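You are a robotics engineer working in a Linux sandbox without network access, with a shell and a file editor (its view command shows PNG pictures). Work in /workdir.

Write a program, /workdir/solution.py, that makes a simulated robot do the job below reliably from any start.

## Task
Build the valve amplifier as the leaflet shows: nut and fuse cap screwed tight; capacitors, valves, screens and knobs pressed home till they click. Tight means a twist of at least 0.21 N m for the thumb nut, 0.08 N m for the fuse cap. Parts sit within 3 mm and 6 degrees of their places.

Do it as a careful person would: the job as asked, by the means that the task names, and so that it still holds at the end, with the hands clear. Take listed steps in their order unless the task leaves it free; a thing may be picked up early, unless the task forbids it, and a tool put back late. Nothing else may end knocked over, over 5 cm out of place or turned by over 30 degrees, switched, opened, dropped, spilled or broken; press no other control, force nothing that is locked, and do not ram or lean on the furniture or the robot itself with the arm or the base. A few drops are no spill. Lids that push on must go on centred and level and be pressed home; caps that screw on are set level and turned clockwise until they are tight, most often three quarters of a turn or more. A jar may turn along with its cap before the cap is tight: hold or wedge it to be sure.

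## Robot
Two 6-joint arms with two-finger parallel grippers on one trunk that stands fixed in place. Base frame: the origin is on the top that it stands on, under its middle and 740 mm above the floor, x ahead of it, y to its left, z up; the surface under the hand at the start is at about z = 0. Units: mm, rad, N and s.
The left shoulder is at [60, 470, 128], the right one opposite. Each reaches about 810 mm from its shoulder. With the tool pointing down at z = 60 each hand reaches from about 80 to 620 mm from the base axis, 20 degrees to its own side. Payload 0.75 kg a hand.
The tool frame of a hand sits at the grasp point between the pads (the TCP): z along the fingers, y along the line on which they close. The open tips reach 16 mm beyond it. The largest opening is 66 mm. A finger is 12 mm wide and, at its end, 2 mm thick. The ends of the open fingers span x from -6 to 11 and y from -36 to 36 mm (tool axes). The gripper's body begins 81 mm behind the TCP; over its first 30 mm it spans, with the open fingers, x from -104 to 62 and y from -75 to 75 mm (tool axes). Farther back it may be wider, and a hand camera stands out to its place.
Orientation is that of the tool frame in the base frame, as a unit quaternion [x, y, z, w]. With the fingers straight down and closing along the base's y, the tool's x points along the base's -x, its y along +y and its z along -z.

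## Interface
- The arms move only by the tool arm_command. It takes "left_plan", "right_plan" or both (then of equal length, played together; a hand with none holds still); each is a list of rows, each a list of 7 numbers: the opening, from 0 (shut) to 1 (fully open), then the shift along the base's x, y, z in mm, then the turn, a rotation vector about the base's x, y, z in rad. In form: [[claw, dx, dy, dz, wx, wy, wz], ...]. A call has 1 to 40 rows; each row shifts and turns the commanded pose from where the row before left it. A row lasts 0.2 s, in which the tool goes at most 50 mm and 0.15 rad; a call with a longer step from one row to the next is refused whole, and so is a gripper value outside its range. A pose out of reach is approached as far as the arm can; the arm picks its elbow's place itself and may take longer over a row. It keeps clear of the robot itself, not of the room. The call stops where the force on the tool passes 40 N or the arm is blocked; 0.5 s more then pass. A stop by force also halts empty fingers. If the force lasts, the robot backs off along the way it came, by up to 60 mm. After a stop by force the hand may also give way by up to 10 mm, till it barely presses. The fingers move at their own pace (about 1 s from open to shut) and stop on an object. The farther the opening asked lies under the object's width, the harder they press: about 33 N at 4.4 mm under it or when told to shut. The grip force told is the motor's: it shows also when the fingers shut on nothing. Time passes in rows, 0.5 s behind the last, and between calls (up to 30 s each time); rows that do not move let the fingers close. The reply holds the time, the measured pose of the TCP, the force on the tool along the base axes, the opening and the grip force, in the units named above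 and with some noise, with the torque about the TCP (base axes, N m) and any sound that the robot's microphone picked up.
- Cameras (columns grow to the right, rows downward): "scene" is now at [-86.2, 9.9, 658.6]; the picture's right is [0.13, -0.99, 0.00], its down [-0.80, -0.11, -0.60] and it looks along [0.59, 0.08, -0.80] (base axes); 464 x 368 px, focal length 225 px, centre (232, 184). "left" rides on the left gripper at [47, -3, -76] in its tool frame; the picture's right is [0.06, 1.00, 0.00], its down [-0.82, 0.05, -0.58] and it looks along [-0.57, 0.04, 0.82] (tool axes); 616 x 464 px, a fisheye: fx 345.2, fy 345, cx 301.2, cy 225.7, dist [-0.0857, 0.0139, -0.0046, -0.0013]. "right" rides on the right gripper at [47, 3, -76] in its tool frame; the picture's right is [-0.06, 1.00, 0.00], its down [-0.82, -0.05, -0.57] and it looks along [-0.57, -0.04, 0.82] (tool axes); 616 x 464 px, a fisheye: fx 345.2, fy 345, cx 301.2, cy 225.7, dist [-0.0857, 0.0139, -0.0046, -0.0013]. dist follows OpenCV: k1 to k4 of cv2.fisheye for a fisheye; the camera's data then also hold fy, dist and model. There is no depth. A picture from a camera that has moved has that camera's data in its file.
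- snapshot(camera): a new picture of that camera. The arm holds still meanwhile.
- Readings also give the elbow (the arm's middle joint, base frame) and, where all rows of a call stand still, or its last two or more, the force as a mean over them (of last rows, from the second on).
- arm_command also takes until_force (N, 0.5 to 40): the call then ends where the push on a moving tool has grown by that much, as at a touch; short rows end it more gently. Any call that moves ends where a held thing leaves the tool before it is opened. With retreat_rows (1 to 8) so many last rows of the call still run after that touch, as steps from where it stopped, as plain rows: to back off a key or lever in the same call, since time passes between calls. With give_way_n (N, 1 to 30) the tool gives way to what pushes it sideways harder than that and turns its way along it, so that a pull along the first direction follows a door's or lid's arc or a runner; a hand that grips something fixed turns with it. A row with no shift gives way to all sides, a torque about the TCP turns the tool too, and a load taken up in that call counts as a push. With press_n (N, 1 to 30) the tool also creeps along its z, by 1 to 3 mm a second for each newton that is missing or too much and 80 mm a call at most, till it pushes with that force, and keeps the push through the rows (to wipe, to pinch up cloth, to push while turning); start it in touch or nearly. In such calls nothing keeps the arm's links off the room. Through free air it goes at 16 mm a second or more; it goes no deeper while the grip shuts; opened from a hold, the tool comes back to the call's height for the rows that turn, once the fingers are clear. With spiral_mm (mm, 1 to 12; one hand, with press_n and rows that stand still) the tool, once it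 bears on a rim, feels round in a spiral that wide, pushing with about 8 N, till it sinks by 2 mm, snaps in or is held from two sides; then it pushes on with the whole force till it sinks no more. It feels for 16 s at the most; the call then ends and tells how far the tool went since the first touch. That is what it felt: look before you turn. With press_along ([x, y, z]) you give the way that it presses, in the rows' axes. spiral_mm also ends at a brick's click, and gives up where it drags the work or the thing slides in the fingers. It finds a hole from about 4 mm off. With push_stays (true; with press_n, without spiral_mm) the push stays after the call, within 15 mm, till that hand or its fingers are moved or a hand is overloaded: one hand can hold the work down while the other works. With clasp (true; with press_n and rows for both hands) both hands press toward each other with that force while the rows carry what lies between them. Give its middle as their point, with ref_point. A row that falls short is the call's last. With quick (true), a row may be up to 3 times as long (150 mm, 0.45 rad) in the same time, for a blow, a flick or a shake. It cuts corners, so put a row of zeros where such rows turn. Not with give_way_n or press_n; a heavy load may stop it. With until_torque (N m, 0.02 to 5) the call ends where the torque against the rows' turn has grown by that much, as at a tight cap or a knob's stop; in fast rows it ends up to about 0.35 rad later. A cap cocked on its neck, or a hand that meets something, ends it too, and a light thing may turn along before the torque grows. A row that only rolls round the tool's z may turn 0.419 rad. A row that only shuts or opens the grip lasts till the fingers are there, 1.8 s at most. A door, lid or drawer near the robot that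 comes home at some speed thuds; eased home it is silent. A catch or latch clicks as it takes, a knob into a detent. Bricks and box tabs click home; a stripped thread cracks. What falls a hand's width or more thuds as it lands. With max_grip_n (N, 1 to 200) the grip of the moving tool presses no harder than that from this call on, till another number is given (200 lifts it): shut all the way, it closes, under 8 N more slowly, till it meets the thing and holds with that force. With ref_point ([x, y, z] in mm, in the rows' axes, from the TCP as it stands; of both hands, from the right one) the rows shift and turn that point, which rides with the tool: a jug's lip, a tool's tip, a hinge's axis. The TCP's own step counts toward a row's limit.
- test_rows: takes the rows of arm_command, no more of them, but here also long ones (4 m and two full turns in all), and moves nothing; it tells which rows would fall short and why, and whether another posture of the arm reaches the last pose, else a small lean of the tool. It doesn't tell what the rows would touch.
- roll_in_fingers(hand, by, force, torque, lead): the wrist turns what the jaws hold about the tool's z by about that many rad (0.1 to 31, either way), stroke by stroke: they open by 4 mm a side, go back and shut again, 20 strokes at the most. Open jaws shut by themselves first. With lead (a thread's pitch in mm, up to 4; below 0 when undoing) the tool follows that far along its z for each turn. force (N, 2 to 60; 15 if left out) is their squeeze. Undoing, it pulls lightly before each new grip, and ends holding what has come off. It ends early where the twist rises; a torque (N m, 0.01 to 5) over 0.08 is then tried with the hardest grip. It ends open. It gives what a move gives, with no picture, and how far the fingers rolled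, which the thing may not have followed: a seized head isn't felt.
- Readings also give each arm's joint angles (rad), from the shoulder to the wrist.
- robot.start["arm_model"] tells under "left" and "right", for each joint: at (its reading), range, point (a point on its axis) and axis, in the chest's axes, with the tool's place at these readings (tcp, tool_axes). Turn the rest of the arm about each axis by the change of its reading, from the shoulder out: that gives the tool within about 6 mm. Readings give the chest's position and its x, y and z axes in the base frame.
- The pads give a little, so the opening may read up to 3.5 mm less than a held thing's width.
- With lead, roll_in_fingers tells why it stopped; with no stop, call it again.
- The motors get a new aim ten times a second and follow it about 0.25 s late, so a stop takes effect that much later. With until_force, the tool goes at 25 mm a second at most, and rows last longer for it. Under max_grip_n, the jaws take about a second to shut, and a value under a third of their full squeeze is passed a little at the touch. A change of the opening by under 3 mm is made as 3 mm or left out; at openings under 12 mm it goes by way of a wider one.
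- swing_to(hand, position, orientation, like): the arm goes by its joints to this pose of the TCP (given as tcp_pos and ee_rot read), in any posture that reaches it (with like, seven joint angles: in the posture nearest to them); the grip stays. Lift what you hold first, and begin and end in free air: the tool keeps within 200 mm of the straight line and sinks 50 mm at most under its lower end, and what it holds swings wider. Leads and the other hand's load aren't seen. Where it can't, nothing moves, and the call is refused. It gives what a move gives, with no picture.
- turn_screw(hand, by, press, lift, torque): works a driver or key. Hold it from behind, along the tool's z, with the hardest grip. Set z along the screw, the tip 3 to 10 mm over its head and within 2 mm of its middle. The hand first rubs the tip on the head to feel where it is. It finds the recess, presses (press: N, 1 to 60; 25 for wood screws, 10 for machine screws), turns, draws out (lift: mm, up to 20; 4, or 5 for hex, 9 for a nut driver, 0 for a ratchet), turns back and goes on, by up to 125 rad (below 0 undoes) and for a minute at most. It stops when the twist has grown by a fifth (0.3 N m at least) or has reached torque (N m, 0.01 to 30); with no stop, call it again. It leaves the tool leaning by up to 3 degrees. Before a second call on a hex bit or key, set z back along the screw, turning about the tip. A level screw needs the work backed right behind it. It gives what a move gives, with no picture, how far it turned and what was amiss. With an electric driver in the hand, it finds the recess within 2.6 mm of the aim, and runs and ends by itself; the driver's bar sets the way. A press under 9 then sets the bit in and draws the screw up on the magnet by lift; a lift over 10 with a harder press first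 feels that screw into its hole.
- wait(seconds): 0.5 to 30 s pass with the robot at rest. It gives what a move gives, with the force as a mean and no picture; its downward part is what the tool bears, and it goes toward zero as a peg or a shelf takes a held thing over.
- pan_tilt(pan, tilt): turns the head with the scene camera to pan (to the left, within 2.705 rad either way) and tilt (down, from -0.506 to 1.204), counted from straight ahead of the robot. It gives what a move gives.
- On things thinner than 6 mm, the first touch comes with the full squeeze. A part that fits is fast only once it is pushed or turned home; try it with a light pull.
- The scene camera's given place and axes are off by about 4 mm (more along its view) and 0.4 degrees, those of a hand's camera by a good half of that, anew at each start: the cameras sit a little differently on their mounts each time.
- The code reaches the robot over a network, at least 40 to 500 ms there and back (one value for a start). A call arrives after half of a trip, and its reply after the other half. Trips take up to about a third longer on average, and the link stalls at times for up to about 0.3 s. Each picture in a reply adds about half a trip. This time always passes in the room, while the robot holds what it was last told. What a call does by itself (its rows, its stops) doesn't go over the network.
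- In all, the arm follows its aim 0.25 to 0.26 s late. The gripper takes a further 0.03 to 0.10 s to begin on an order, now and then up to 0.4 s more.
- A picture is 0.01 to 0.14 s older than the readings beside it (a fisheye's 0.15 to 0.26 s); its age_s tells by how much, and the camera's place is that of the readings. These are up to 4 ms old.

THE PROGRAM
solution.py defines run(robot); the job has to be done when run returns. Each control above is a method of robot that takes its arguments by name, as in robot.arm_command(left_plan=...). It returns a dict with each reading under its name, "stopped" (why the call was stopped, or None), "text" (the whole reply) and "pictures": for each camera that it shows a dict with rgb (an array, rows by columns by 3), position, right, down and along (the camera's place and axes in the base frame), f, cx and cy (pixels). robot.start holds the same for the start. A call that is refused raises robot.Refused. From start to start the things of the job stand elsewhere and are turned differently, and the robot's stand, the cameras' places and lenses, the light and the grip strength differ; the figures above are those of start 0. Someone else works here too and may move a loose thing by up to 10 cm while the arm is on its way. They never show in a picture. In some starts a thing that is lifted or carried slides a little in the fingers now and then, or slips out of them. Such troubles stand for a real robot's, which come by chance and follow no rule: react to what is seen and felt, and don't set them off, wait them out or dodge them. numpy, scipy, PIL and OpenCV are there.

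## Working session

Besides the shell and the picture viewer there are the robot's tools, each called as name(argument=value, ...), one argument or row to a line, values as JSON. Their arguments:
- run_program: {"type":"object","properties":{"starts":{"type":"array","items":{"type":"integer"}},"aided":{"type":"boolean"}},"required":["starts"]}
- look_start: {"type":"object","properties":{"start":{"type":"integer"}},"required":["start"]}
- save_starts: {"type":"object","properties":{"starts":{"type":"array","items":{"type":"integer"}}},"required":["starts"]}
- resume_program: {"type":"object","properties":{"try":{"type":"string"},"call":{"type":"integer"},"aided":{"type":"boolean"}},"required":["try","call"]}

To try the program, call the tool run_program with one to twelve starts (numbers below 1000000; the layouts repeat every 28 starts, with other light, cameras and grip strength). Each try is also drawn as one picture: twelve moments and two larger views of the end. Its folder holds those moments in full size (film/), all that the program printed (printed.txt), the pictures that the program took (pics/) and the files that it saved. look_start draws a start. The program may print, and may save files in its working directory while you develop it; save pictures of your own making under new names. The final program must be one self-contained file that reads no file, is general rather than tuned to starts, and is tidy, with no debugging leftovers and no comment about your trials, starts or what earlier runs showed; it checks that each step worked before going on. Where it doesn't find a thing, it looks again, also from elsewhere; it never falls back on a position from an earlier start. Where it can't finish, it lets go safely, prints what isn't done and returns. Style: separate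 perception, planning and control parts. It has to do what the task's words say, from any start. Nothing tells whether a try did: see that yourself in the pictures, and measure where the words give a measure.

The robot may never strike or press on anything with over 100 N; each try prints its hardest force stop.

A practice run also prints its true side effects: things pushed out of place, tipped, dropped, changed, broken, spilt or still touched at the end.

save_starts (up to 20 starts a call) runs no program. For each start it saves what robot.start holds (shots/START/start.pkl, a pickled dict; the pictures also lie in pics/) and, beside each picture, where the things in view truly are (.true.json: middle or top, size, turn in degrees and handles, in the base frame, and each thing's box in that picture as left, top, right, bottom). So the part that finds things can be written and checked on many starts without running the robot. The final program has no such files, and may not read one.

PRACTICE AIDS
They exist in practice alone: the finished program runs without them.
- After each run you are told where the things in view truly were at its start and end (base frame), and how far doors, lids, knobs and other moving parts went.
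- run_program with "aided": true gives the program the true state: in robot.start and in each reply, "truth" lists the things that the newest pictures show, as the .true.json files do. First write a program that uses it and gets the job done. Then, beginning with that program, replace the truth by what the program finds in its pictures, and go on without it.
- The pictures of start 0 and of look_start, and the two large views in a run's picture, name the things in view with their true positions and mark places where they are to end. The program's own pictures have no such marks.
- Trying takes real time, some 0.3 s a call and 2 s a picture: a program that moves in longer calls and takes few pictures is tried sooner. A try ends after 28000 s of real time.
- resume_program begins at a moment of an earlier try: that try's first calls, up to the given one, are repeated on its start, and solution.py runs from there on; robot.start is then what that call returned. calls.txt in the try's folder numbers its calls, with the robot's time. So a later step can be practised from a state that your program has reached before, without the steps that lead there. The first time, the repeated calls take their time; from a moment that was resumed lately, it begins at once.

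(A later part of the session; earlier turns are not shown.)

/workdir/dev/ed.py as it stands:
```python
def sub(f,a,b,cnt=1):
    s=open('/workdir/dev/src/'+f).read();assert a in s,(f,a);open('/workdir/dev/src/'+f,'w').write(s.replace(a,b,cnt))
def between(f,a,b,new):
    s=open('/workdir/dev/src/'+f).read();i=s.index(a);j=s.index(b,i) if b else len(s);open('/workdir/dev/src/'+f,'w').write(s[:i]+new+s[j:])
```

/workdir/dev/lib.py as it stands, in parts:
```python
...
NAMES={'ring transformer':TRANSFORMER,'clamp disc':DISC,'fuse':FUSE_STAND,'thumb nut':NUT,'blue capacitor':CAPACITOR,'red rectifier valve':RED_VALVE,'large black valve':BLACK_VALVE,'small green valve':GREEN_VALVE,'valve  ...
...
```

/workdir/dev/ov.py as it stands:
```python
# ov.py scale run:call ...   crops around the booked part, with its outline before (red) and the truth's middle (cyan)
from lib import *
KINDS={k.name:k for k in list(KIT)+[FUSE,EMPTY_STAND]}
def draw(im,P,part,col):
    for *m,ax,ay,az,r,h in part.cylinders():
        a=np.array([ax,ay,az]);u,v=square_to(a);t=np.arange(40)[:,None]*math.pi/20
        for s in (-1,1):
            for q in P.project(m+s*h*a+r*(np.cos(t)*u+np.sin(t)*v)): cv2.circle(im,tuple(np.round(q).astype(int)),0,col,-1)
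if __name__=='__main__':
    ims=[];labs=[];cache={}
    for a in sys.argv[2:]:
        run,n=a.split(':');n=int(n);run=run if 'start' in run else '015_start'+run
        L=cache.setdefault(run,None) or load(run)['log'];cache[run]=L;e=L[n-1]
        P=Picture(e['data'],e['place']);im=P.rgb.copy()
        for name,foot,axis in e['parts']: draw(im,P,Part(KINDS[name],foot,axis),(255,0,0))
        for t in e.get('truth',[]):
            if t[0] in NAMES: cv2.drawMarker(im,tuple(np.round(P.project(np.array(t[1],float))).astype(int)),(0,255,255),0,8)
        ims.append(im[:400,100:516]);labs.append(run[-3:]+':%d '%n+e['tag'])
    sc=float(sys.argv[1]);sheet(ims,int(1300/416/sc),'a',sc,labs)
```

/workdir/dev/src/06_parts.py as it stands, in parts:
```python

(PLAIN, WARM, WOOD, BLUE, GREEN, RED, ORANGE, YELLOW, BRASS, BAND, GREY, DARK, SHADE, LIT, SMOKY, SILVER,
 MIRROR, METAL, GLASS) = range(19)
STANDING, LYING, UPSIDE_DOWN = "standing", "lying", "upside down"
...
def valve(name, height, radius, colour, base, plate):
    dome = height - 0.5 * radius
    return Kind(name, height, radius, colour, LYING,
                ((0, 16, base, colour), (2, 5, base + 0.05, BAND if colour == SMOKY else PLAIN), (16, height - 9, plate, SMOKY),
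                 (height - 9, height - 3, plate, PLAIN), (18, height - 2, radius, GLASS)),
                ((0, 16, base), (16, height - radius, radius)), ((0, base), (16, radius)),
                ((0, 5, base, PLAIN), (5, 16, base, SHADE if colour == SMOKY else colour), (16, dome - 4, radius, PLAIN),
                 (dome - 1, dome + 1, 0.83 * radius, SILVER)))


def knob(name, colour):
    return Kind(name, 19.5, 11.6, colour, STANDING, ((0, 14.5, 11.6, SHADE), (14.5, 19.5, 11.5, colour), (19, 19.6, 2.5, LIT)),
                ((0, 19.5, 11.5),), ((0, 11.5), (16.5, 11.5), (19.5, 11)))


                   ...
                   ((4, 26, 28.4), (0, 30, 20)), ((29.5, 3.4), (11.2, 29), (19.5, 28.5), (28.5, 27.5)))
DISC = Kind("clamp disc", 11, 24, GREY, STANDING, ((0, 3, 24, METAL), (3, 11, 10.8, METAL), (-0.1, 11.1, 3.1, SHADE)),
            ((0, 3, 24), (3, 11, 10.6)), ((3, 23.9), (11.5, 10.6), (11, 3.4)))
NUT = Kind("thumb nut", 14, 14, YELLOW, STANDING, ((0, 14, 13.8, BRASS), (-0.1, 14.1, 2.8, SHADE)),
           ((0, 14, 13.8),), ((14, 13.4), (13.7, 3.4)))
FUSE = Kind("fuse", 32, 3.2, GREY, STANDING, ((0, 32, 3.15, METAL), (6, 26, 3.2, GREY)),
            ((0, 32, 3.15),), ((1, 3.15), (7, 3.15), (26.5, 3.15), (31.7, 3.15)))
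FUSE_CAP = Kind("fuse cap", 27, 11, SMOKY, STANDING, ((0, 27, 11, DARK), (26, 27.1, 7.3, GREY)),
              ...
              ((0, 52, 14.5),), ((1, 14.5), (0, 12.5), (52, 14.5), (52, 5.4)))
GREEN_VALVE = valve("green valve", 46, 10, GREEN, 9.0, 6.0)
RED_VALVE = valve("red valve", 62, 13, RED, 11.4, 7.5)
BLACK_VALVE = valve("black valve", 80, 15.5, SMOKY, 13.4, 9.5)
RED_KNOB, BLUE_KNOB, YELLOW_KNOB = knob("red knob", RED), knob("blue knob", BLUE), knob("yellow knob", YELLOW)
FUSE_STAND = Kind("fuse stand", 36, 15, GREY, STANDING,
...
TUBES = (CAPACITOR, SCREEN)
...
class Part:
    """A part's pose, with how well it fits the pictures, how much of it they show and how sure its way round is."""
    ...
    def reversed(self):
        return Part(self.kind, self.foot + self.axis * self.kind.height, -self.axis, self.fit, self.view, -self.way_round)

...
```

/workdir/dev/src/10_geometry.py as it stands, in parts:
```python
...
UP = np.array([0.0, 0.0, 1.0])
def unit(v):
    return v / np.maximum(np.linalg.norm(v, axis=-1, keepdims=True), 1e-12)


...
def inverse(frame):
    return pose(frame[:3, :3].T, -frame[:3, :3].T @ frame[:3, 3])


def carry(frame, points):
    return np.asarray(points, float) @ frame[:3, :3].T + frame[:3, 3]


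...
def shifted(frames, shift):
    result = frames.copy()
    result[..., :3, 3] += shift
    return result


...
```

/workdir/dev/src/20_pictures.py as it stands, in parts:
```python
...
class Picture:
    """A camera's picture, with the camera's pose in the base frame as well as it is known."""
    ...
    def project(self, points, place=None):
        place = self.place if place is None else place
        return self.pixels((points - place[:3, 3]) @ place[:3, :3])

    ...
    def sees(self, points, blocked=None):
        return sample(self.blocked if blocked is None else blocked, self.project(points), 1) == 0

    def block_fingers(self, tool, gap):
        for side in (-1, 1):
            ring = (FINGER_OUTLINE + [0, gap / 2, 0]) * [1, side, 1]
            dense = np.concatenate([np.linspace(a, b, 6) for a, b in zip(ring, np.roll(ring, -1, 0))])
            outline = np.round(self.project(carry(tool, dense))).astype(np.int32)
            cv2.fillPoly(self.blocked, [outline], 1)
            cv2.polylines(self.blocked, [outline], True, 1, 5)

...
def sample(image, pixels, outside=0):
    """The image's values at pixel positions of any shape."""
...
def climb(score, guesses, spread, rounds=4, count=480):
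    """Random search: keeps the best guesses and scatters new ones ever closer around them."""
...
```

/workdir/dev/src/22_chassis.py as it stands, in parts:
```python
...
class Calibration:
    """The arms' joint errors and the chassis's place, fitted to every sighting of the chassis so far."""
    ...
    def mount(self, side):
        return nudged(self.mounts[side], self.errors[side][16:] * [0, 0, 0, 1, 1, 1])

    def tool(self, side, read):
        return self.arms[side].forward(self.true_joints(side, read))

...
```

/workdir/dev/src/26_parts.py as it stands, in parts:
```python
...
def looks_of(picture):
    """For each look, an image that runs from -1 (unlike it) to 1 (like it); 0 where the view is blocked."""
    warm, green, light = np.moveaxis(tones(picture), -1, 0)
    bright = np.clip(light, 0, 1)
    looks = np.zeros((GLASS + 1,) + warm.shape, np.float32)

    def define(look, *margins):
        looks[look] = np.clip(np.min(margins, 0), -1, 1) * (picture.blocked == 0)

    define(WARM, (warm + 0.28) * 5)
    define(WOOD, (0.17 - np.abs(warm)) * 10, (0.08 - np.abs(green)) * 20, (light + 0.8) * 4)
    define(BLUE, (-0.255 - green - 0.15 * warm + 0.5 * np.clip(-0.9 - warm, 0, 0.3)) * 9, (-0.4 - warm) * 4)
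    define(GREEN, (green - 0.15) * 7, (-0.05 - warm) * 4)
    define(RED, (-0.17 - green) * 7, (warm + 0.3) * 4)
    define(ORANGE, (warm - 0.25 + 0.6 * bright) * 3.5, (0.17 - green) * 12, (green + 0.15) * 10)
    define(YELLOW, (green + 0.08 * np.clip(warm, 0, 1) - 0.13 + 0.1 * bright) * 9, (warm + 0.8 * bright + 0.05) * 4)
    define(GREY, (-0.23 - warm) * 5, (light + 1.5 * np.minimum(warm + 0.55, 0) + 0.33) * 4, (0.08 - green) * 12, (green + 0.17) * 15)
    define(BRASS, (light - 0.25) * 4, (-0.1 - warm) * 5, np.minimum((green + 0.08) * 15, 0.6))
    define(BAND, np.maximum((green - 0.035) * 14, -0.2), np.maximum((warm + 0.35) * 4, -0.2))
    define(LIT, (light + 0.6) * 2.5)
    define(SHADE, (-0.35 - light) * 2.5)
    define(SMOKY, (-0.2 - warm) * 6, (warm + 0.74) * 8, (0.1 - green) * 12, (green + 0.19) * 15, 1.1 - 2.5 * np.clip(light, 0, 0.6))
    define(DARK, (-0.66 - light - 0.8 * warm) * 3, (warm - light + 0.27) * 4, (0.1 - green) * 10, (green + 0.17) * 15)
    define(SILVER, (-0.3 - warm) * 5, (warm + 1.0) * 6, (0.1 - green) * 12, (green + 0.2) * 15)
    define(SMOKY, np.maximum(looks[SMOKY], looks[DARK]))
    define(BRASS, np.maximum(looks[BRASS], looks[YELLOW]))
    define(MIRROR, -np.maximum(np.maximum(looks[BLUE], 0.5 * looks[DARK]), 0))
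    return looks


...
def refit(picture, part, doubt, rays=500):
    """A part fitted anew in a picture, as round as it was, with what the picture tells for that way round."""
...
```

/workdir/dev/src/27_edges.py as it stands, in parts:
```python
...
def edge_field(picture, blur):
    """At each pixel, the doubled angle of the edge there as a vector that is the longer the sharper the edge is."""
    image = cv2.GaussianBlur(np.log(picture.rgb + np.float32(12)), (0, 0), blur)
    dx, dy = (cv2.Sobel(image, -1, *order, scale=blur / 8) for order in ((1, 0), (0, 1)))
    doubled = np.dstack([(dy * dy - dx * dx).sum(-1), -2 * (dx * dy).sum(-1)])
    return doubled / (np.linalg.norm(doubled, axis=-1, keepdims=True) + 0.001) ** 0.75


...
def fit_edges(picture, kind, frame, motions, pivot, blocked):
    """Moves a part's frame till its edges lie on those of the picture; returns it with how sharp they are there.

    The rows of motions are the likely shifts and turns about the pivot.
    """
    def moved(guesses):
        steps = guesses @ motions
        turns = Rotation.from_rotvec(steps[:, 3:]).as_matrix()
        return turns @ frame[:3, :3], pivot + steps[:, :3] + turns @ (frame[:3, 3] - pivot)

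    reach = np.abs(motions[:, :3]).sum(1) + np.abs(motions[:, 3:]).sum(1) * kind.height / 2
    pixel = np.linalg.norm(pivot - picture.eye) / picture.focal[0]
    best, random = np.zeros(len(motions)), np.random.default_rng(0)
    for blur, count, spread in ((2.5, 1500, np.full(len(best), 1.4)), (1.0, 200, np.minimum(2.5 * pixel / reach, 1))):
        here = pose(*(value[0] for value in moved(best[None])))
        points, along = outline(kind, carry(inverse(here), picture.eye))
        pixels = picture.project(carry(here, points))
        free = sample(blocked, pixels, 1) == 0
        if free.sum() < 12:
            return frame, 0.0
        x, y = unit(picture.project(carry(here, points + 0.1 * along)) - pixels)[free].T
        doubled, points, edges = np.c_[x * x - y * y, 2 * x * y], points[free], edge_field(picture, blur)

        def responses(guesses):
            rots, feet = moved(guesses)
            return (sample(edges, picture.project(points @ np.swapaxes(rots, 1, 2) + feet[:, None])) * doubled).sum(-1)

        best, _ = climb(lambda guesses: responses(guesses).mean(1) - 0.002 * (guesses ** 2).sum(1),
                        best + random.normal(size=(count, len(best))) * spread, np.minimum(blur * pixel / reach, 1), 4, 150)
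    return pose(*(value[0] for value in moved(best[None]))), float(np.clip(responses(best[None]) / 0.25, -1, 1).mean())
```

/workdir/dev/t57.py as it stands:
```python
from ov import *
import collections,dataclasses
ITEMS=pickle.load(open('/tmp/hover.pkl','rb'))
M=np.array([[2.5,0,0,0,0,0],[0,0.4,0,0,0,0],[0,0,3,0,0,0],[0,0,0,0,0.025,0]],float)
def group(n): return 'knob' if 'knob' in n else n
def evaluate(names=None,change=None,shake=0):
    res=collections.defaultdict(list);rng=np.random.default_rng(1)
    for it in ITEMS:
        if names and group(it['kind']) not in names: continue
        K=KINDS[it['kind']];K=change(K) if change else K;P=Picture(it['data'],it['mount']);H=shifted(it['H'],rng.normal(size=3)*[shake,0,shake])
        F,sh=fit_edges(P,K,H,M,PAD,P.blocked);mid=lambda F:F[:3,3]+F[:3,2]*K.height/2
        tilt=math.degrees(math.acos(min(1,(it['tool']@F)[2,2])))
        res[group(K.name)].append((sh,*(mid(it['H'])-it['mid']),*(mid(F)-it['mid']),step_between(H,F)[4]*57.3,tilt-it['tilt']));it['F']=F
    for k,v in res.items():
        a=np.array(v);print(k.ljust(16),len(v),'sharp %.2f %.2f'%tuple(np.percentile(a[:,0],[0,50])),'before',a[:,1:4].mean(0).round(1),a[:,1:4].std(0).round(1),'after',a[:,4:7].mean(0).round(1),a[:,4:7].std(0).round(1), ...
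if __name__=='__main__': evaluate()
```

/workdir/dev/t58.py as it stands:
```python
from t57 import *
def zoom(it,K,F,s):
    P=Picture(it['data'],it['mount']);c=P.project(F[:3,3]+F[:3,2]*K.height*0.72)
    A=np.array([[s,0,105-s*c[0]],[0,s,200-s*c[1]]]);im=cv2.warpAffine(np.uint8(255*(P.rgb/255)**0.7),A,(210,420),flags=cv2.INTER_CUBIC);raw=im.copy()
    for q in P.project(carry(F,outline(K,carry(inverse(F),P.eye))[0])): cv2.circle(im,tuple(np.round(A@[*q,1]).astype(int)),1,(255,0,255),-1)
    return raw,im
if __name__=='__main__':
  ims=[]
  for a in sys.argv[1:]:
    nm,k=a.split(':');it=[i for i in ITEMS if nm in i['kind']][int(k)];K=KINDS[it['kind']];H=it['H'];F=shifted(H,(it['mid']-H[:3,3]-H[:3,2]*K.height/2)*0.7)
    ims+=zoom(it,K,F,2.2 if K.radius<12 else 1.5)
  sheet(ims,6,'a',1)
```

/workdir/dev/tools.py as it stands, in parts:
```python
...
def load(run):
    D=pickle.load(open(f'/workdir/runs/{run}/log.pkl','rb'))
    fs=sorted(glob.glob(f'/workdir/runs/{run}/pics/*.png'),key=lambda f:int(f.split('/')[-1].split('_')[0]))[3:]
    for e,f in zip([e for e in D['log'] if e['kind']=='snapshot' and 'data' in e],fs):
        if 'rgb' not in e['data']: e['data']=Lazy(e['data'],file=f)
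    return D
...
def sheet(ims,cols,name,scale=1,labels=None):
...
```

View /workdir/v/a.png

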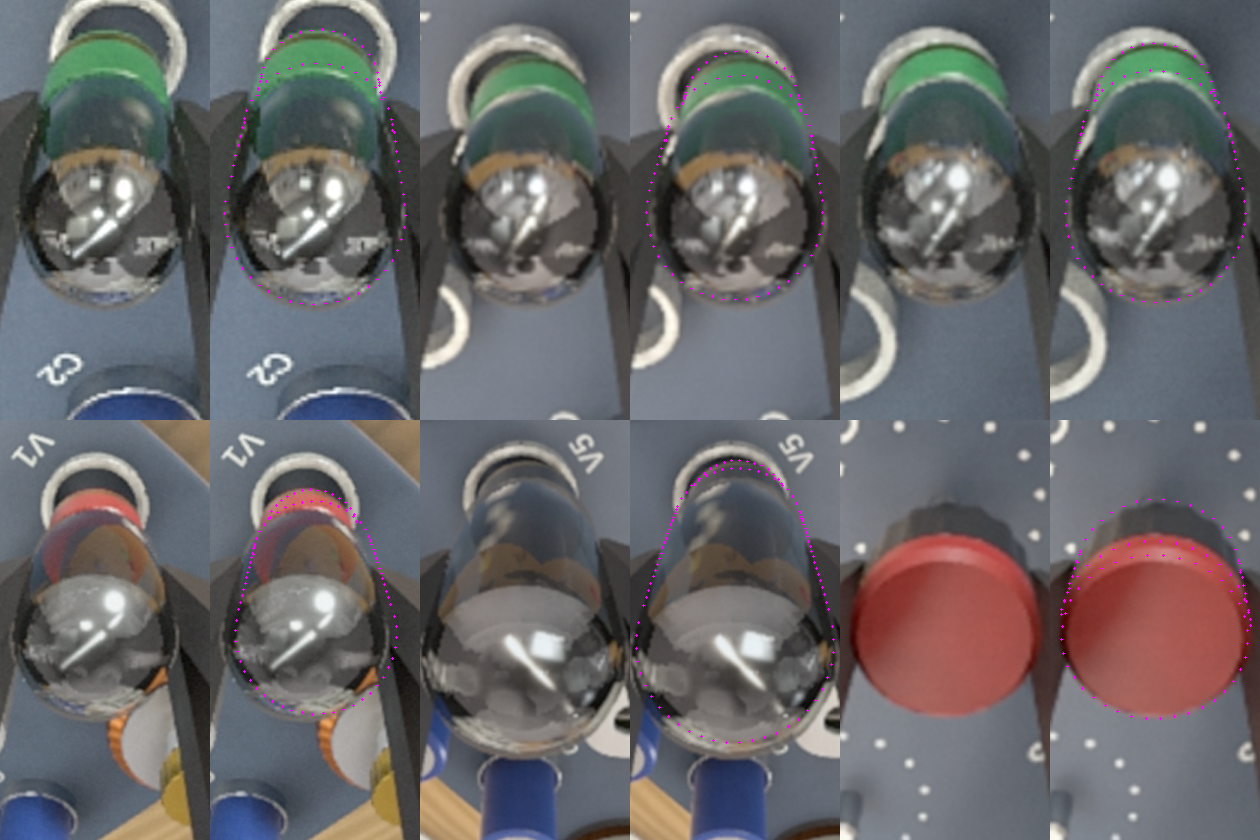

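```bash
cd /workdir/dev; export OMP_NUM_THREADS=1; cat > t59.py <<'E'
from t57 import *
def frames(name):
    out=[]
    its=[it for it in ITEMS if group(it['kind'])==name];err=np.array([it['mid']-it['H'][:3,3]-it['H'][:3,2]*KINDS[it['kind']].height/2 for it in its])
    for it,e in zip(its,err):
        if np.abs(e).max()>5: continue
        P=Picture(it['data'],it['mount']);out.append((P,shifted(it['H'],e*[0.6,0,0.9]),edge_field(P,1.0).copy()))
    return out
def resp(items,hs,rs,back=False):
    tot=0
    for P,F,E in items:
        eye=carry(inverse(F),P.eye);a=math.atan2(eye[1],eye[0])+np.linspace(-0.9,0.9,15)+math.pi*back
        ring=np.c_[np.cos(a),np.sin(a),0*a];pts=rs[...,None,None]*ring+hs[...,None,None]*UP
        px=P.project(carry(F,pts));t=unit(P.project(carry(F,pts+0.1*np.cross(UP,ring)))-px)
        tot=tot+(sample(E,px)*np.stack([t[...,0]**2-t[...,1]**2,2*t[...,0]*t[...,1]],-1)).sum(-1).mean(-1)
    return tot/len(items)
def peaks(name,r,back=False,lo=-4):
    items=frames(name);K=KINDS['red knob' if name=='knob' else name];hs=np.arange(lo,K.height+6,0.25);v=resp(items,hs,hs*0+r,back)
    print(name,'r',r,'back' if back else 'front',[(float(hs[i]),round(float(v[i]),2)) for i in range(1,len(v)-1) if v[i]>0.15 and v[i]==v[max(0,i-6):i+7].max()])
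for n,rs in (('green valve',(9,10,8.5)),('red valve',(11.4,13,11)),('black valve',(13.4,15.5,13.2)),('knob',(11.5,11,10.3)),('thumb nut',(13.8,13.4,3)),('fuse',(3.15,)),('clamp disc',(24,10.6,3.4))):
    for r in rs: peaks(n,r)
for n,rs in (('green valve',(8.5,)),('red valve',(11,)),('black valve',(13.2,)),('knob',(11,10.3)),('thumb nut',(13.4,3)),('fuse',(3.15,))):
    for r in rs: peaks(n,r,True,KINDS['red knob' if n=='knob' else n].height-12)
E
python3 t59.py
```

```text
green valve r 9 front [(0.0, 0.36), (3.75, 0.35), (17.0, 0.3), (36.75, 0.24)]
green valve r 10 front [(3.5, 0.3), (7.0, 0.34), (20.25, 0.25), (26.0, 0.19), (39.5, 0.19)]
green valve r 8.5 front [(-1.75, 0.37), (2.0, 0.35), (15.5, 0.32), (35.75, 0.26)]
red valve r 11.4 front [(3.25, 0.43), (18.0, 0.34), (22.75, 0.32), (54.25, 0.22)]
red valve r 13 front [(9.0, 0.3), (23.0, 0.26), (26.5, 0.29), (31.0, 0.23), (56.5, 0.24)]
red valve r 11 front [(1.5, 0.41), (16.75, 0.35), (21.5, 0.32), (53.5, 0.23)]
black valve r 13.4 front [(2.0, 0.43), (21.0, 0.27), (28.0, 0.3), (70.75, 0.31)]
black valve r 15.5 front [(11.25, 0.33), (28.75, 0.2), (35.5, 0.23), (75.5, 0.21)]
black valve r 13.2 front [(1.0, 0.44), (20.25, 0.28), (27.5, 0.3), (70.5, 0.32)]
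knob r 11.5 front [(1.75, 0.32), (13.75, 0.44), (18.0, 0.27), (23.0, 0.2)]
knob r 11 front [(0.5, 0.33), (12.75, 0.44), (17.25, 0.23), (21.5, 0.24)]
knob r 10.3 front [(-1.0, 0.29), (11.5, 0.37), (16.0, 0.16), (19.75, 0.29)]
thumb nut r 13.8 front [(5.0, 0.32), (16.0, 0.29)]
thumb nut r 13.4 front [(3.5, 0.32), (15.0, 0.31)]
thumb nut r 3 front []
fuse r 3.15 front [(1.5, 0.22), (7.25, 0.5), (26.0, 0.22), (34.25, 0.19)]
clamp disc r 24 front [(5.75, 0.4)]
clamp disc r 10.6 front [(3.25, 0.24), (11.25, 0.32)]
clamp disc r 3.4 front [(11.75, 0.37)]
green valve r 8.5 back [(35.75, 0.2), (38.25, 0.18), (42.0, 0.23)]
red valve r 11 back [(50.75, 0.19), (58.0, 0.16)]
black valve r 13.2 back [(69.5, 0.18), (77.0, 0.3)]
knob r 11 back [(18.75, 0.46)]
knob r 10.3 back [(19.75, 0.42)]
thumb nut r 13.4 back [(14.0, 0.35)]
thumb nut r 3 back [(15.0, 0.18)]
fuse r 3.15 back []
```

```bash
cd /workdir/dev; export OMP_NUM_THREADS=1; cat > t60.py <<'E'
import t57
from t57 import *
R=dataclasses.replace
V=('green valve','red valve','black valve')
def v1(K):
    b=K.pieces[0][2];r=K.radius;h=K.height
    return R(K,rims=((0,0.97*b),(14+0.7*r,r),(h-9.5,0.85*r)),walls=((0,16,b),(14+0.7*r,h-r,r),(h-9.5,h-6,0.8*r)))
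def v2(K):
    b=K.pieces[0][2];r=K.radius;h=K.height
    return R(K,rims=((0,0.97*b),(h-9.5,0.85*r)),walls=((0,16,b),(14+0.7*r,h-r,r),(h-9.5,h-6,0.8*r)))
for f in (v1,v2): print(f.__name__);evaluate(V,f)
print('knob');evaluate(['knob'],lambda K:R(K,rims=((1.2,11.4),(13.6,11.5),(19.5,10.4))))
print('nut');evaluate(['thumb nut'],lambda K:R(K,rims=((3.5,13.5),(14.4,13.3),(14.5,3.2))));evaluate(['thumb nut'],lambda K:R(K,rims=((0,12.6),(14.3,13.2),(14.5,3.2))))
print('fuse');evaluate(['fuse'],lambda K:R(K,rims=((1,3.15),(7,3.15),(26,3.15),(32.5,3.15))))
E
python3 t60.py; python3 t58.py fuse:0 fuse:3 nut:0 nut:4 disc:1 screen:3
```

```text
v1
green valve      16 sharp 0.55 0.75 before [-0.7 -0.2 -0.4] [0.5 0.5 1. ] after [-0.9 -0.1  3.1] [3.  0.5 3. ] pitch 1.2 1.7
red valve        3 sharp 0.72 0.76 before [ 1.  -1.   0.1] [0.6 1.1 0.8] after [-0.5 -0.9  1.9] [0.7 1.3 0.8] pitch 0.2 0.1
black valve      10 sharp 0.58 0.70 before [ 0.9  0.5 -1.2] [0.4 0.4 0.9] after [-0.9  0.5 -0.1] [1.4 0.5 3.1] pitch -1.1 3.4
v2
green valve      16 sharp 0.56 0.77 before [-0.7 -0.2 -0.4] [0.5 0.5 1. ] after [-0.2 -0.2  2.5] [2.4 0.6 2.2] pitch 2.6 2.3
red valve        3 sharp 0.74 0.78 before [ 1.  -1.   0.1] [0.6 1.1 0.8] after [-0.4 -0.9  1.8] [0.7 1.3 0.9] pitch 0.2 0.1
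black valve      10 sharp 0.62 0.70 before [ 0.9  0.5 -1.2] [0.4 0.4 0.9] after [0.7 0.4 1.9] [1.6 0.7 3.4] pitch 2.1 2.1
knob
knob             4 sharp 0.86 0.89 before [-0.1 -0.  -0.5] [0.2 0.3 1.4] after [-0.5 -0.   0.4] [0.3 0.2 0.4] pitch -0.2 0.5
nut
thumb nut        7 sharp 0.75 0.78 before [-0.4 -0.2 -0.7] [0.9 0.3 0.9] after [-0.5 -0.2  0.6] [0.5 0.3 0.8] pitch -0.4 0.6
thumb nut        7 sharp 0.74 0.78 before [-0.4 -0.2 -0.7] [0.9 0.3 0.9] after [-0.5 -0.1  0.2] [0.7 0.4 0.6] pitch -1.2 0.5
fuse
fuse             6 sharp 0.58 0.76 before [ 0.5  0.1 -0.4] [0.3 0.5 1.3] after [0.5 0.2 3.2] [3.3 0.6 5.9] pitch -2.5 3.0
```

View /workdir/v/a.png

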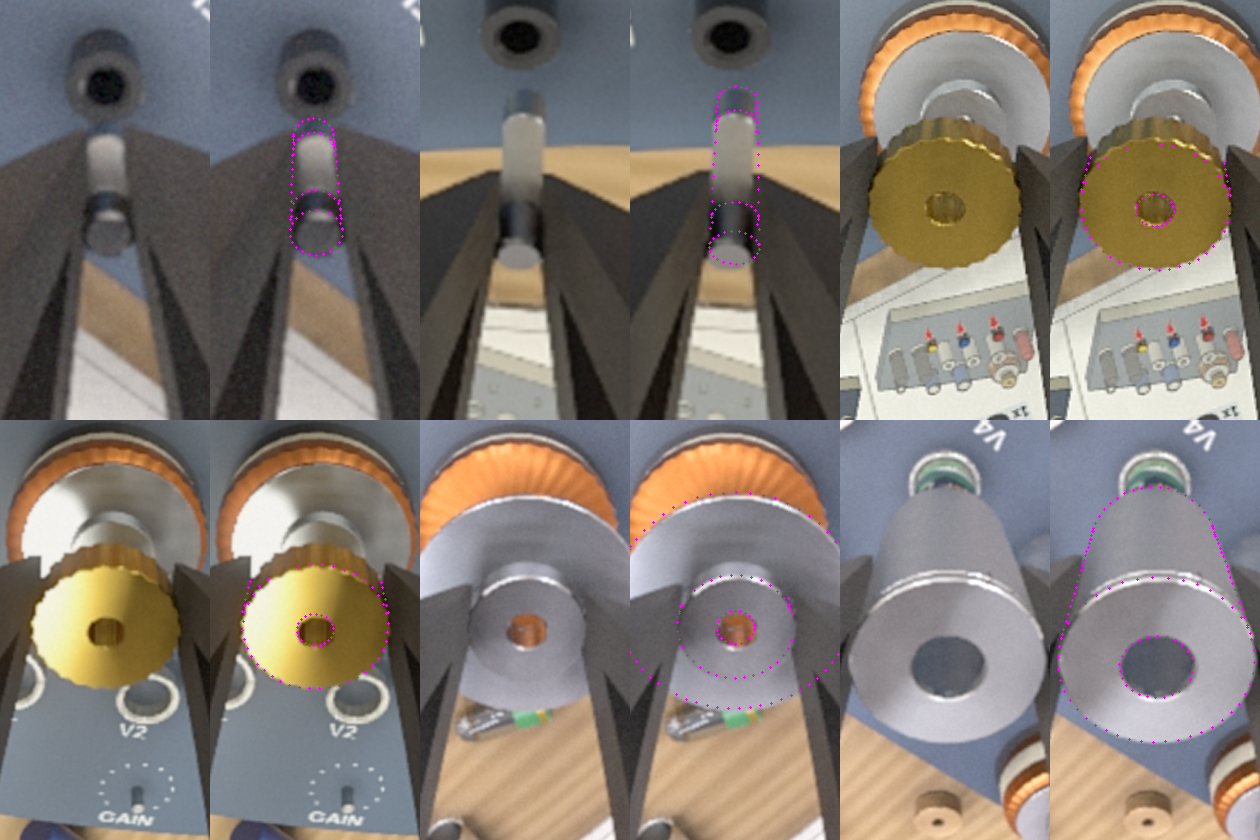

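```bash
cd /workdir/dev; export OMP_NUM_THREADS=1; python3 - <<'E'
from ed import *
sub('06_parts.py','((0, 16, base), (16, height - radius, radius)), ((0, base), (16, radius)),','''((0, 16, base), (14 + 0.7 * radius, height - radius, radius), (height - 9.5, height - 6, 0.8 * radius)),
                ((-0.5, 0.97 * base), (14 + 0.7 * radius, radius), (height - 9, 0.85 * radius)),''')
sub('06_parts.py','((0, 11.5), (16.5, 11.5), (19.5, 11))','((1.5, 11.4), (13.9, 11.5), (19.7, 10.4))')
sub('06_parts.py','((14, 13.4), (13.7, 3.4))','((3.8, 13.5), (14.7, 13.3), (14.7, 3.2))')
sub('06_parts.py','((3, 23.9), (11.5, 10.6), (11, 3.4))','((2.5, 23.9), (11, 10.6), (10.6, 3.4))')
sub('06_parts.py','((1, 3.15), (7, 3.15), (26.5, 3.15), (31.7, 3.15))','((1, 3.15), (7, 3.15), (26, 3.15), (32.5, 3.15))')
sub('27_edges.py','''    The rows of motions are the likely shifts and turns about the pivot.
''','''    The rows of motions are the usual shifts and turns about the pivot; much larger ones need clear evidence.
''')
sub('27_edges.py','''    for blur, count, spread in ((2.5, 1500, np.full(len(best), 1.4)), (1.0, 200, np.minimum(2.5 * pixel / reach, 1))):''','''    for blur, spread in ((2.0, np.linspace(0, 5, 2000)[:, None]), (1.0, np.ones((200, 1)) * np.minimum(2 * pixel / reach, 1))):''')
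sub('27_edges.py','''        best, _ = climb(lambda guesses: responses(guesses).mean(1) - 0.002 * (guesses ** 2).sum(1),
                        best + random.normal(size=(count, len(best))) * spread, np.minimum(blur * pixel / reach, 1), 4, 150)''','''        best, _ = climb(lambda guesses: responses(guesses).mean(1) - PRIOR * np.log1p((guesses ** 2).sum(1) / 3),
                        best + random.normal(size=(len(spread), len(best))) * spread, np.minimum(blur * pixel / reach, 1.5), 4, 150)''')
E
cat > t60.py <<'E'
import t57,lib
from t57 import *
t57.M[:]=np.array([[0.7,0,0,0,0,0],[0,0.2,0,0,0,0],[0,0,1.2,0,0,0],[0,0,0,0,0.008,0]],float)
for it in ITEMS[:]:
    if np.abs(it['mid']-it['H'][:3,3]-it['H'][:3,2]*KINDS[it['kind']].height/2).max()>6: ITEMS.remove(it)
lib.PRIOR=float(sys.argv[1]);print('PRIOR',lib.PRIOR)
evaluate();print('shaken');evaluate(['green valve','black valve','fuse','thumb nut','valve screen'],shake=3)
E
python3 t60.py 0.015 > o0.txt & python3 t60.py 0.035 > o1.txt; wait; cat o0.txt o1.txt | sed -E 's/ +/ /g'
```

```text
PRIOR 0.015
ring transformer 7 sharp 0.92 0.96 before [ 0.8 -0.4 -0.3] [0.6 0.2 2.2] after [ 0.7 -0.4 -0.6] [0.7 0.2 0.2] pitch -0.1 0.2
clamp disc 7 sharp 0.63 0.65 before [ 0. 0.2 -0. ] [0.6 0.2 1.1] after [-0.1 0.3 -1.2] [0.3 0.3 0.4] pitch 0.0 0.1
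thumb nut 7 sharp 0.73 0.77 before [-0.4 -0.2 -0.7] [0.9 0.3 0.9] after [-0.3 -0.1 0.5] [0.5 0.3 0.5] pitch -0.1 0.1
fuse 6 sharp 0.62 0.78 before [ 0.5 0.1 -0.4] [0.3 0.5 1.3] after [0.2 0.2 1.6] [1.2 0.5 4.3] pitch -3.9 1.9
capacitor 10 sharp 0.92 0.95 before [-0.3 -0.2 -1. ] [0.7 0.7 1.2] after [-0.2 -0.3 -0.4] [0.6 0.7 0.4] pitch -0.0 0.1
green valve 16 sharp 0.69 0.76 before [-0.7 -0.2 -0.4] [0.5 0.5 1. ] after [-1.2 -0.1 2.9] [0.7 0.5 2. ] pitch 0.1 0.3
valve screen 18 sharp 0.75 0.87 before [ 0.2 0.1 -0.5] [0.8 0.6 0.8] after [-0.1 0.1 -0.6] [0.6 0.6 0.4] pitch -0.1 0.2
red valve 3 sharp 0.70 0.75 before [ 1. -1. 0.1] [0.6 1.1 0.8] after [-0.2 -1. 1.3] [0.6 1.3 1. ] pitch -0.3 0.2
black valve 10 sharp 0.57 0.66 before [ 0.9 0.5 -1.2] [0.4 0.4 0.9] after [0.4 0.5 0.2] [0.8 0.6 2.2] pitch 0.4 2.4
knob 4 sharp 0.85 0.88 before [-0.1 -0. -0.5] [0.2 0.3 1.4] after [-0.3 -0. 0.4] [0.1 0.2 0.3] pitch 0.0 0.0
shaken
thumb nut 7 sharp 0.73 0.77 before [-0.4 -0.2 -0.7] [0.9 0.3 0.9] after [-0.3 -0.2 0.4] [0.5 0.3 0.7] pitch -0.1 0.2
fuse 6 sharp 0.56 0.75 before [ 0.5 0.1 -0.4] [0.3 0.5 1.3] after [-0.5 0.1 0.5] [0.8 0.5 2.3] pitch -2.5 2.1
green valve 16 sharp 0.59 0.75 before [-0.7 -0.2 -0.4] [0.5 0.5 1. ] after [-0.8 -0.2 2.6] [1.8 0.6 2.6] pitch 0.7 1.6
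valve screen 18 sharp 0.76 0.87 before [ 0.2 0.1 -0.5] [0.8 0.6 0.8] after [-0.1 0.1 -0.6] [0.6 0.6 0.4] pitch -0.1 0.2
black valve 10 sharp 0.57 0.66 before [ 0.9 0.5 -1.2] [0.4 0.4 0.9] after [ 1.3 0.4 -0.4] [1.8 0.6 3.7] pitch 1.0 2.6
PRIOR 0.035
ring transformer 7 sharp 0.92 0.95 before [ 0.8 -0.4 -0.3] [0.6 0.2 2.2] after [ 0.7 -0.4 -0.6] [0.7 0.2 0.3] pitch -0.0 0.1
clamp disc 7 sharp 0.61 0.65 before [ 0. 0.2 -0. ] [0.6 0.2 1.1] after [-0.3 0.2 -0.8] [0.3 0.3 0.9] pitch -0.0 0.1
thumb nut 7 sharp 0.74 0.77 before [-0.4 -0.2 -0.7] [0.9 0.3 0.9] after [-0.1 -0.1 0.1] [0.6 0.3 0.7] pitch -0.0 0.1
fuse 6 sharp 0.58 0.68 before [ 0.5 0.1 -0.4] [0.3 0.5 1.3] after [ 0.2 0.1 -0.4] [0.5 0.5 1.9] pitch -0.2 0.2
capacitor 10 sharp 0.92 0.95 before [-0.3 -0.2 -1. ] [0.7 0.7 1.2] after [-0.1 -0.2 -0.5] [0.6 0.7 0.4] pitch -0.0 0.1
green valve 16 sharp 0.62 0.74 before [-0.7 -0.2 -0.4] [0.5 0.5 1. ] after [-0.6 -0.2 0.9] [0.6 0.5 1.4] pitch -0.0 0.1
valve screen 18 sharp 0.74 0.87 before [ 0.2 0.1 -0.5] [0.8 0.6 0.8] after [-0. 0.1 -0.6] [0.7 0.6 0.4] pitch -0.1 0.1
red valve 3 sharp 0.66 0.74 before [ 1. -1. 0.1] [0.6 1.1 0.8] after [ 0.1 -1. 0.9] [0.6 1.2 1. ] pitch -0.2 0.0
black valve 10 sharp 0.58 0.65 before [ 0.9 0.5 -1.2] [0.4 0.4 0.9] after [ 0.5 0.5 -0.8] [0.3 0.4 1.4] pitch 0.0 0.5
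knob 4 sharp 0.83 0.88 before [-0.1 -0. -0.5] [0.2 0.3 1.4] after [-0.2 -0. 0.2] [0.1 0.2 0.5] pitch 0.1 0.0
shaken
thumb nut 7 sharp 0.74 0.78 before [-0.4 -0.2 -0.7] [0.9 0.3 0.9] after [-0.1 -0.1 -0. ] [0.5 0.3 0.8] pitch -0.0 0.1
fuse 6 sharp 0.54 0.66 before [ 0.5 0.1 -0.4] [0.3 0.5 1.3] after [ 0.1 0.1 -0.8] [1.4 0.5 2.5] pitch -0.2 0.3
green valve 16 sharp 0.53 0.73 before [-0.7 -0.2 -0.4] [0.5 0.5 1. ] after [-0.6 -0.2 0.6] [1.7 0.6 4.1] pitch 0.2 0.9
valve screen 18 sharp 0.75 0.86 before [ 0.2 0.1 -0.5] [0.8 0.6 0.8] after [-0.1 0.1 -0.6] [0.6 0.6 0.5] pitch -0.1 0.2
black valve 10 sharp 0.45 0.59 before [ 0.9 0.5 -1.2] [0.4 0.4 0.9] after [ 1.6 0.6 -1.8] [2.1 0.5 1.9] pitch -0.1 0.2
```

```bash
cd /workdir/dev; export OMP_NUM_THREADS=1; sed -i 's/PRIOR \* np.log1p/0.035 * np.log1p/' src/27_edges.py; cat > t61.py <<'E'
# all close looks with the true part: cache
from ov import *
RUNS15=['015_start%d'%s for s in (101,102,104,105,108,110,116)]
import re
items=[]
for run in RUNS15:
    L=load(run)['log'];N=open(f'/workdir/runs/{run}/notes.txt').read()
    for m in re.finditer(r'\[(\d+) \d+s\] look (.+?) (standing|lying|upside down) fit (\S+) view (\S+) way (\S+) (\S+) moved',N):
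        i=int(m[1]);e=L[i-1];P=Picture(e['data'],e['place']);K=KINDS[m[2]]
        cands=[Part(K,f,a) for n,f,a in e['parts'] if n==m[2]];T=e['tool'][e['side']]
        part=min(cands,key=lambda p:np.linalg.norm(p.middle-T[:3,3]))
        tr=[t for t in e['truth'] if NAMES.get(t[0]) is K];t=min(tr,key=lambda t:np.linalg.norm(t[1]-part.middle),default=None)
        items.append(dict(run=run,i=i,data=dict(e['data'],rgb=P.rgb),place=e['place'],tool=T,gap=e['gap'],kind=K.name,foot=part.foot,axis=part.axis,fit=float(m[4]),truth=t,state=m[3],way=(float(m[6]),float(m[7]))))
pickle.dump(items,open('/tmp/looks.pkl','wb'));print(len(items))
E
python3 t61.py; cat > t62.py <<'E'
from ov import *
LOOKS=pickle.load(open('/tmp/looks.pkl','rb'))
def get(it):
    P=Picture(it['data'],it['place']);P.block_fingers(it['tool'],it['gap']);return P,Part(KINDS[it['kind']],it['foot'],it['axis'])
def crop(P,part,s=2.5,w=150,img=None):
    c=P.project(part.middle);A=np.array([[s,0,w/2-s*c[0]],[0,s,90-s*c[1]]]);return cv2.warpAffine(P.rgb if img is None else img,A,(w,180),flags=cv2.INTER_CUBIC)
if __name__=='__main__':
    import collections
    d=collections.defaultdict(list)
    for it in LOOKS: d[it['kind'],it['state']].append(it['fit'])
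    for k in sorted(d): print(k,len(d[k]),np.sort(d[k])[:6],np.median(d[k]))
    its=sorted([it for it in LOOKS if it['kind']=='green valve' and it['state']!='lying'],key=lambda it:it['fit']);its=its[:9:3]+its[9:20:3]+its[-1:];ims=[]
    for it in its: P,p=get(it);ims.append(crop(P,p))
    for it in its: P,p=get(it);l=looks_of(P);ims.append(crop(P,p,img=np.uint8(np.dstack([l[SILVER],l[GREEN],l[SILVER]*0-1])*127+128)))
    sheet(ims,len(its),'a',1,['%s %.2f'%(it['run'][-3:],it['fit']) for it in its]*2)
E
python3 t62.py
```

```text
300
('black valve', 'lying') 19 [0.32 0.38 0.44 0.45 0.46 0.52] 0.7
('black valve', 'standing') 12 [0.69 0.74 0.82 0.83 0.84 0.86] 0.865
('blue knob', 'standing') 7 [0.81 0.83 0.83 0.84 0.85 0.86] 0.84
('capacitor', 'lying') 38 [-1.    0.06  0.11  0.13  0.13  0.17] 0.74
('capacitor', 'standing') 13 [0.74 0.75 0.78 0.8  0.83 0.84] 0.85
('clamp disc', 'standing') 7 [0.93 0.96 0.96 0.97 0.97 0.97] 0.97
('fuse cap', 'standing') 13 [0.47 0.48 0.49 0.59 0.6  0.62] 0.62
('fuse stand', 'standing') 7 [0.62 0.73 0.78 0.82 0.84 0.85] 0.82
('green valve', 'lying') 28 [-0.16  0.44  0.47  0.54  0.55  0.59] 0.755
('green valve', 'standing') 24 [0.05 0.06 0.08 0.1  0.11 0.14] 0.29000000000000004
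('red knob', 'standing') 6 [0.75 0.75 0.76 0.87 0.87 0.89] 0.815
('red valve', 'lying') 6 [0.54 0.66 0.76 0.79 0.8  0.85] 0.775
('red valve', 'standing') 6 [0.37 0.43 0.44 0.45 0.49 0.72] 0.445
('ring transformer', 'standing') 7 [0.82 0.82 0.87 0.88 0.9  0.9 ] 0.88
('thumb nut', 'standing') 14 [0.59 0.72 0.75 0.77 0.78 0.79] 0.8200000000000001
('valve screen', 'lying') 44 [-0.34 -0.25  0.36  0.45  0.47  0.51] 0.815
('valve screen', 'standing') 31 [0.36 0.38 0.38 0.39 0.39 0.39] 0.68
('valve screen', 'upside down') 15 [0.62 0.66 0.71 0.73 0.73 0.73] 0.76
('yellow knob', 'standing') 3 [0.85 0.88 0.9 ] 0.88
```

View /workdir/v/a.png

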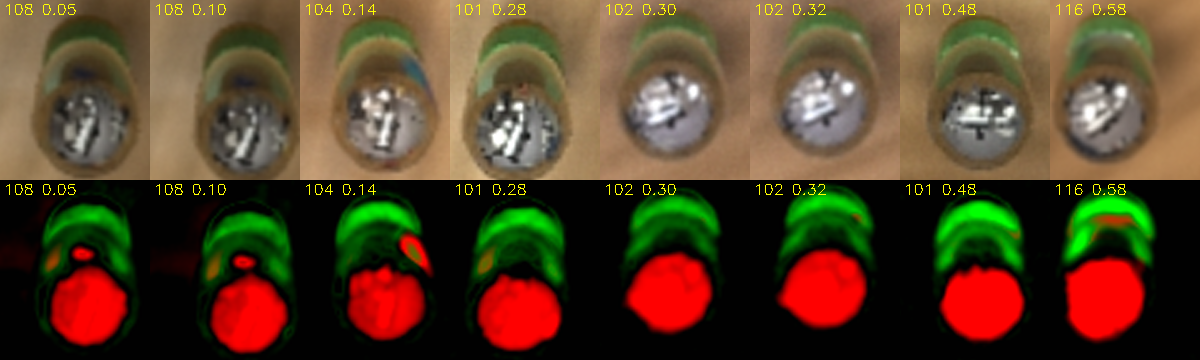

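```bash
cd /workdir/dev; export OMP_NUM_THREADS=1; python3 - <<'E'
from ed import *
sub('06_parts.py','''(PLAIN, WARM, WOOD, BLUE, GREEN, RED, ORANGE, YELLOW, BRASS, BAND, GREY, DARK, SHADE, LIT, SMOKY, SILVER,
 MIRROR, METAL, GLASS) = range(19)''','''(PLAIN, WARM, WOOD, BLUE, GREEN, GREENISH, RED, REDDISH, ORANGE, YELLOW, BRASS, BAND, GREY, DARK, SHADE, LIT, SMOKY, SILVER,
 MIRROR, METAL, GLASS) = range(21)''')
sub('06_parts.py','(5, 16, base, SHADE if colour == SMOKY else colour)','(5, 16, base, {GREEN: GREENISH, RED: REDDISH, SMOKY: SHADE}[colour])')
sub('26_parts.py','''    define(ORANGE,''','''    define(GREENISH, (green - 0.03) * 9)
    define(REDDISH, (-0.04 - green) * 9)
    define(ORANGE,''')
E
cat > t63.py <<'E'
from t62 import *
for nm in ('green valve','red valve'):
    v=[]
    for it in LOOKS:
        if it['kind']==nm and it['state']=='standing':
            P,p=get(it);s=refit(P,p,8,2000);v.append((s.fit,refit(P,p.reversed(),8,2000).fit,np.linalg.norm((s.middle-it['truth'][1])[:2])))
    print(nm,np.percentile(v,[0,25,50,100],axis=0).T)
rows=[]
for run in ['015_start%d'%s for s in (101,102,104,105,108,110,115,116)]:
    L=load(run)['log'];first=[e for e in L if e.get('parts')][0];C=Calibration();C.__dict__.update({k:v for k,v in load(run)['cal'].items() if k!='arms'})
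    for i,e in enumerate(L):
        if 'joints' not in e or e['gap']<35: continue
        T=C.tool(e['side'],e['joints']);P=None;eye=(T@C.mount(e['side']))[:3,3]
        for n,f,a in e['parts'] or first['parts']:
            p=Part(KINDS[n],f,a)
            if p.kind not in TUBES or p.state!=LYING: continue
            d=np.linalg.norm(eye-p.middle);fac=abs(p.axis@unit(eye-p.middle))
            if d>300 or not 0.42<fac<0.8: continue
            if P is None: P=Picture(e['data'],T@C.mount(e['side']));P.block_fingers(T,e['gap'])
            if not P.sees(p.core).all(): continue
            s=refit(P,p,6,1000)
            if s.view<0.95: continue
            sign=np.sign(s.axis@(eye-s.middle));end=Part(s.kind,s.foot+s.axis*sign*s.kind.height*0.3,s.axis)
            rows.append((n,s.way_round*sign/min(250/d,1),s.fit,cv2.resize(crop(P,end,d/90,180),(100,100),interpolation=cv2.INTER_AREA)))
pickle.dump(rows,open('/tmp/ends.pkl','wb'));rows.sort(key=lambda r:(r[0],r[1]));print(len(rows))
for n in ('capacitor','valve screen'): print(n,np.array([r[1] for r in rows if r[0]==n]))
sel=rows if len(rows)<=72 else [r for r in rows if abs(r[1])<0.55 or r[2]<0.4][:50]+[r for r in rows if abs(r[1])>=0.55][::6][:22]
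sheet([r[3] for r in sel],12,'a',1,['%.1f %.1f'%r[1:3] for r in sel])
E
python3 t63.py
```

```text
green valve [[ 0.21  0.39  0.48  0.62]
 [-0.79 -0.75 -0.68 -0.46]
 [ 1.29  2.95  5.69  9.19]]Traceback (most recent call last):
  File "/workdir/dev/t63.py", line 6, in <module>
    P,p=get(it);s=refit(P,p,8,2000);v.append((s.fit,refit(P,p.reversed(),8,2000).fit,np.linalg.norm((s.middle-it['truth'][1])[:2])))
                                                                                                              ~~~~~~~~~~~^^^
TypeError: 'NoneType' object is not subscriptable
```

View /workdir/v/a.png

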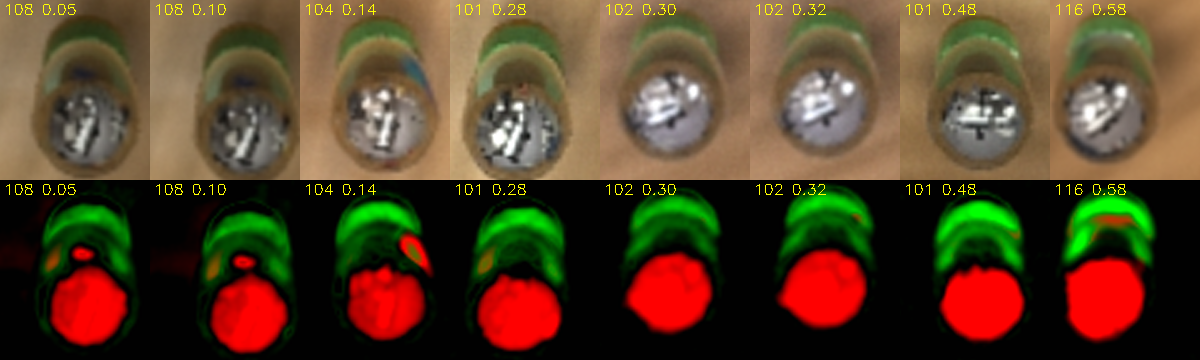

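```bash
cd /workdir/dev; export OMP_NUM_THREADS=1; sed -i "s/,np.linalg.norm((s.middle-it\['truth'\]\[1\])\[:2\])))/))/" t63.py; python3 t63.py
```

```text
green valve [[ 0.21  0.39  0.48  0.62]
 [-0.79 -0.75 -0.68 -0.46]]
red valve [[ 0.51  0.57  0.64  0.78]
 [-0.64 -0.51 -0.47 -0.4 ]]
51
capacitor [-1.   -0.63 -0.42 -0.4   0.    0.    0.42  0.45  0.53  0.88  1.    1.01  1.06]
valve screen [-0.88 -0.53 -0.41 -0.38 -0.31 -0.3  -0.29 -0.28 -0.25 -0.24 -0.2  -0.18 -0.1  -0.02 -0.02  0.    0.06  0.1   0.11  0.21  0.25  0.34  0.39  0.42  0.49  0.52  0.66  0.73
  0.74  0.79  0.96  1.    1.    1.    1.    1.02  1.07  1.07]
```

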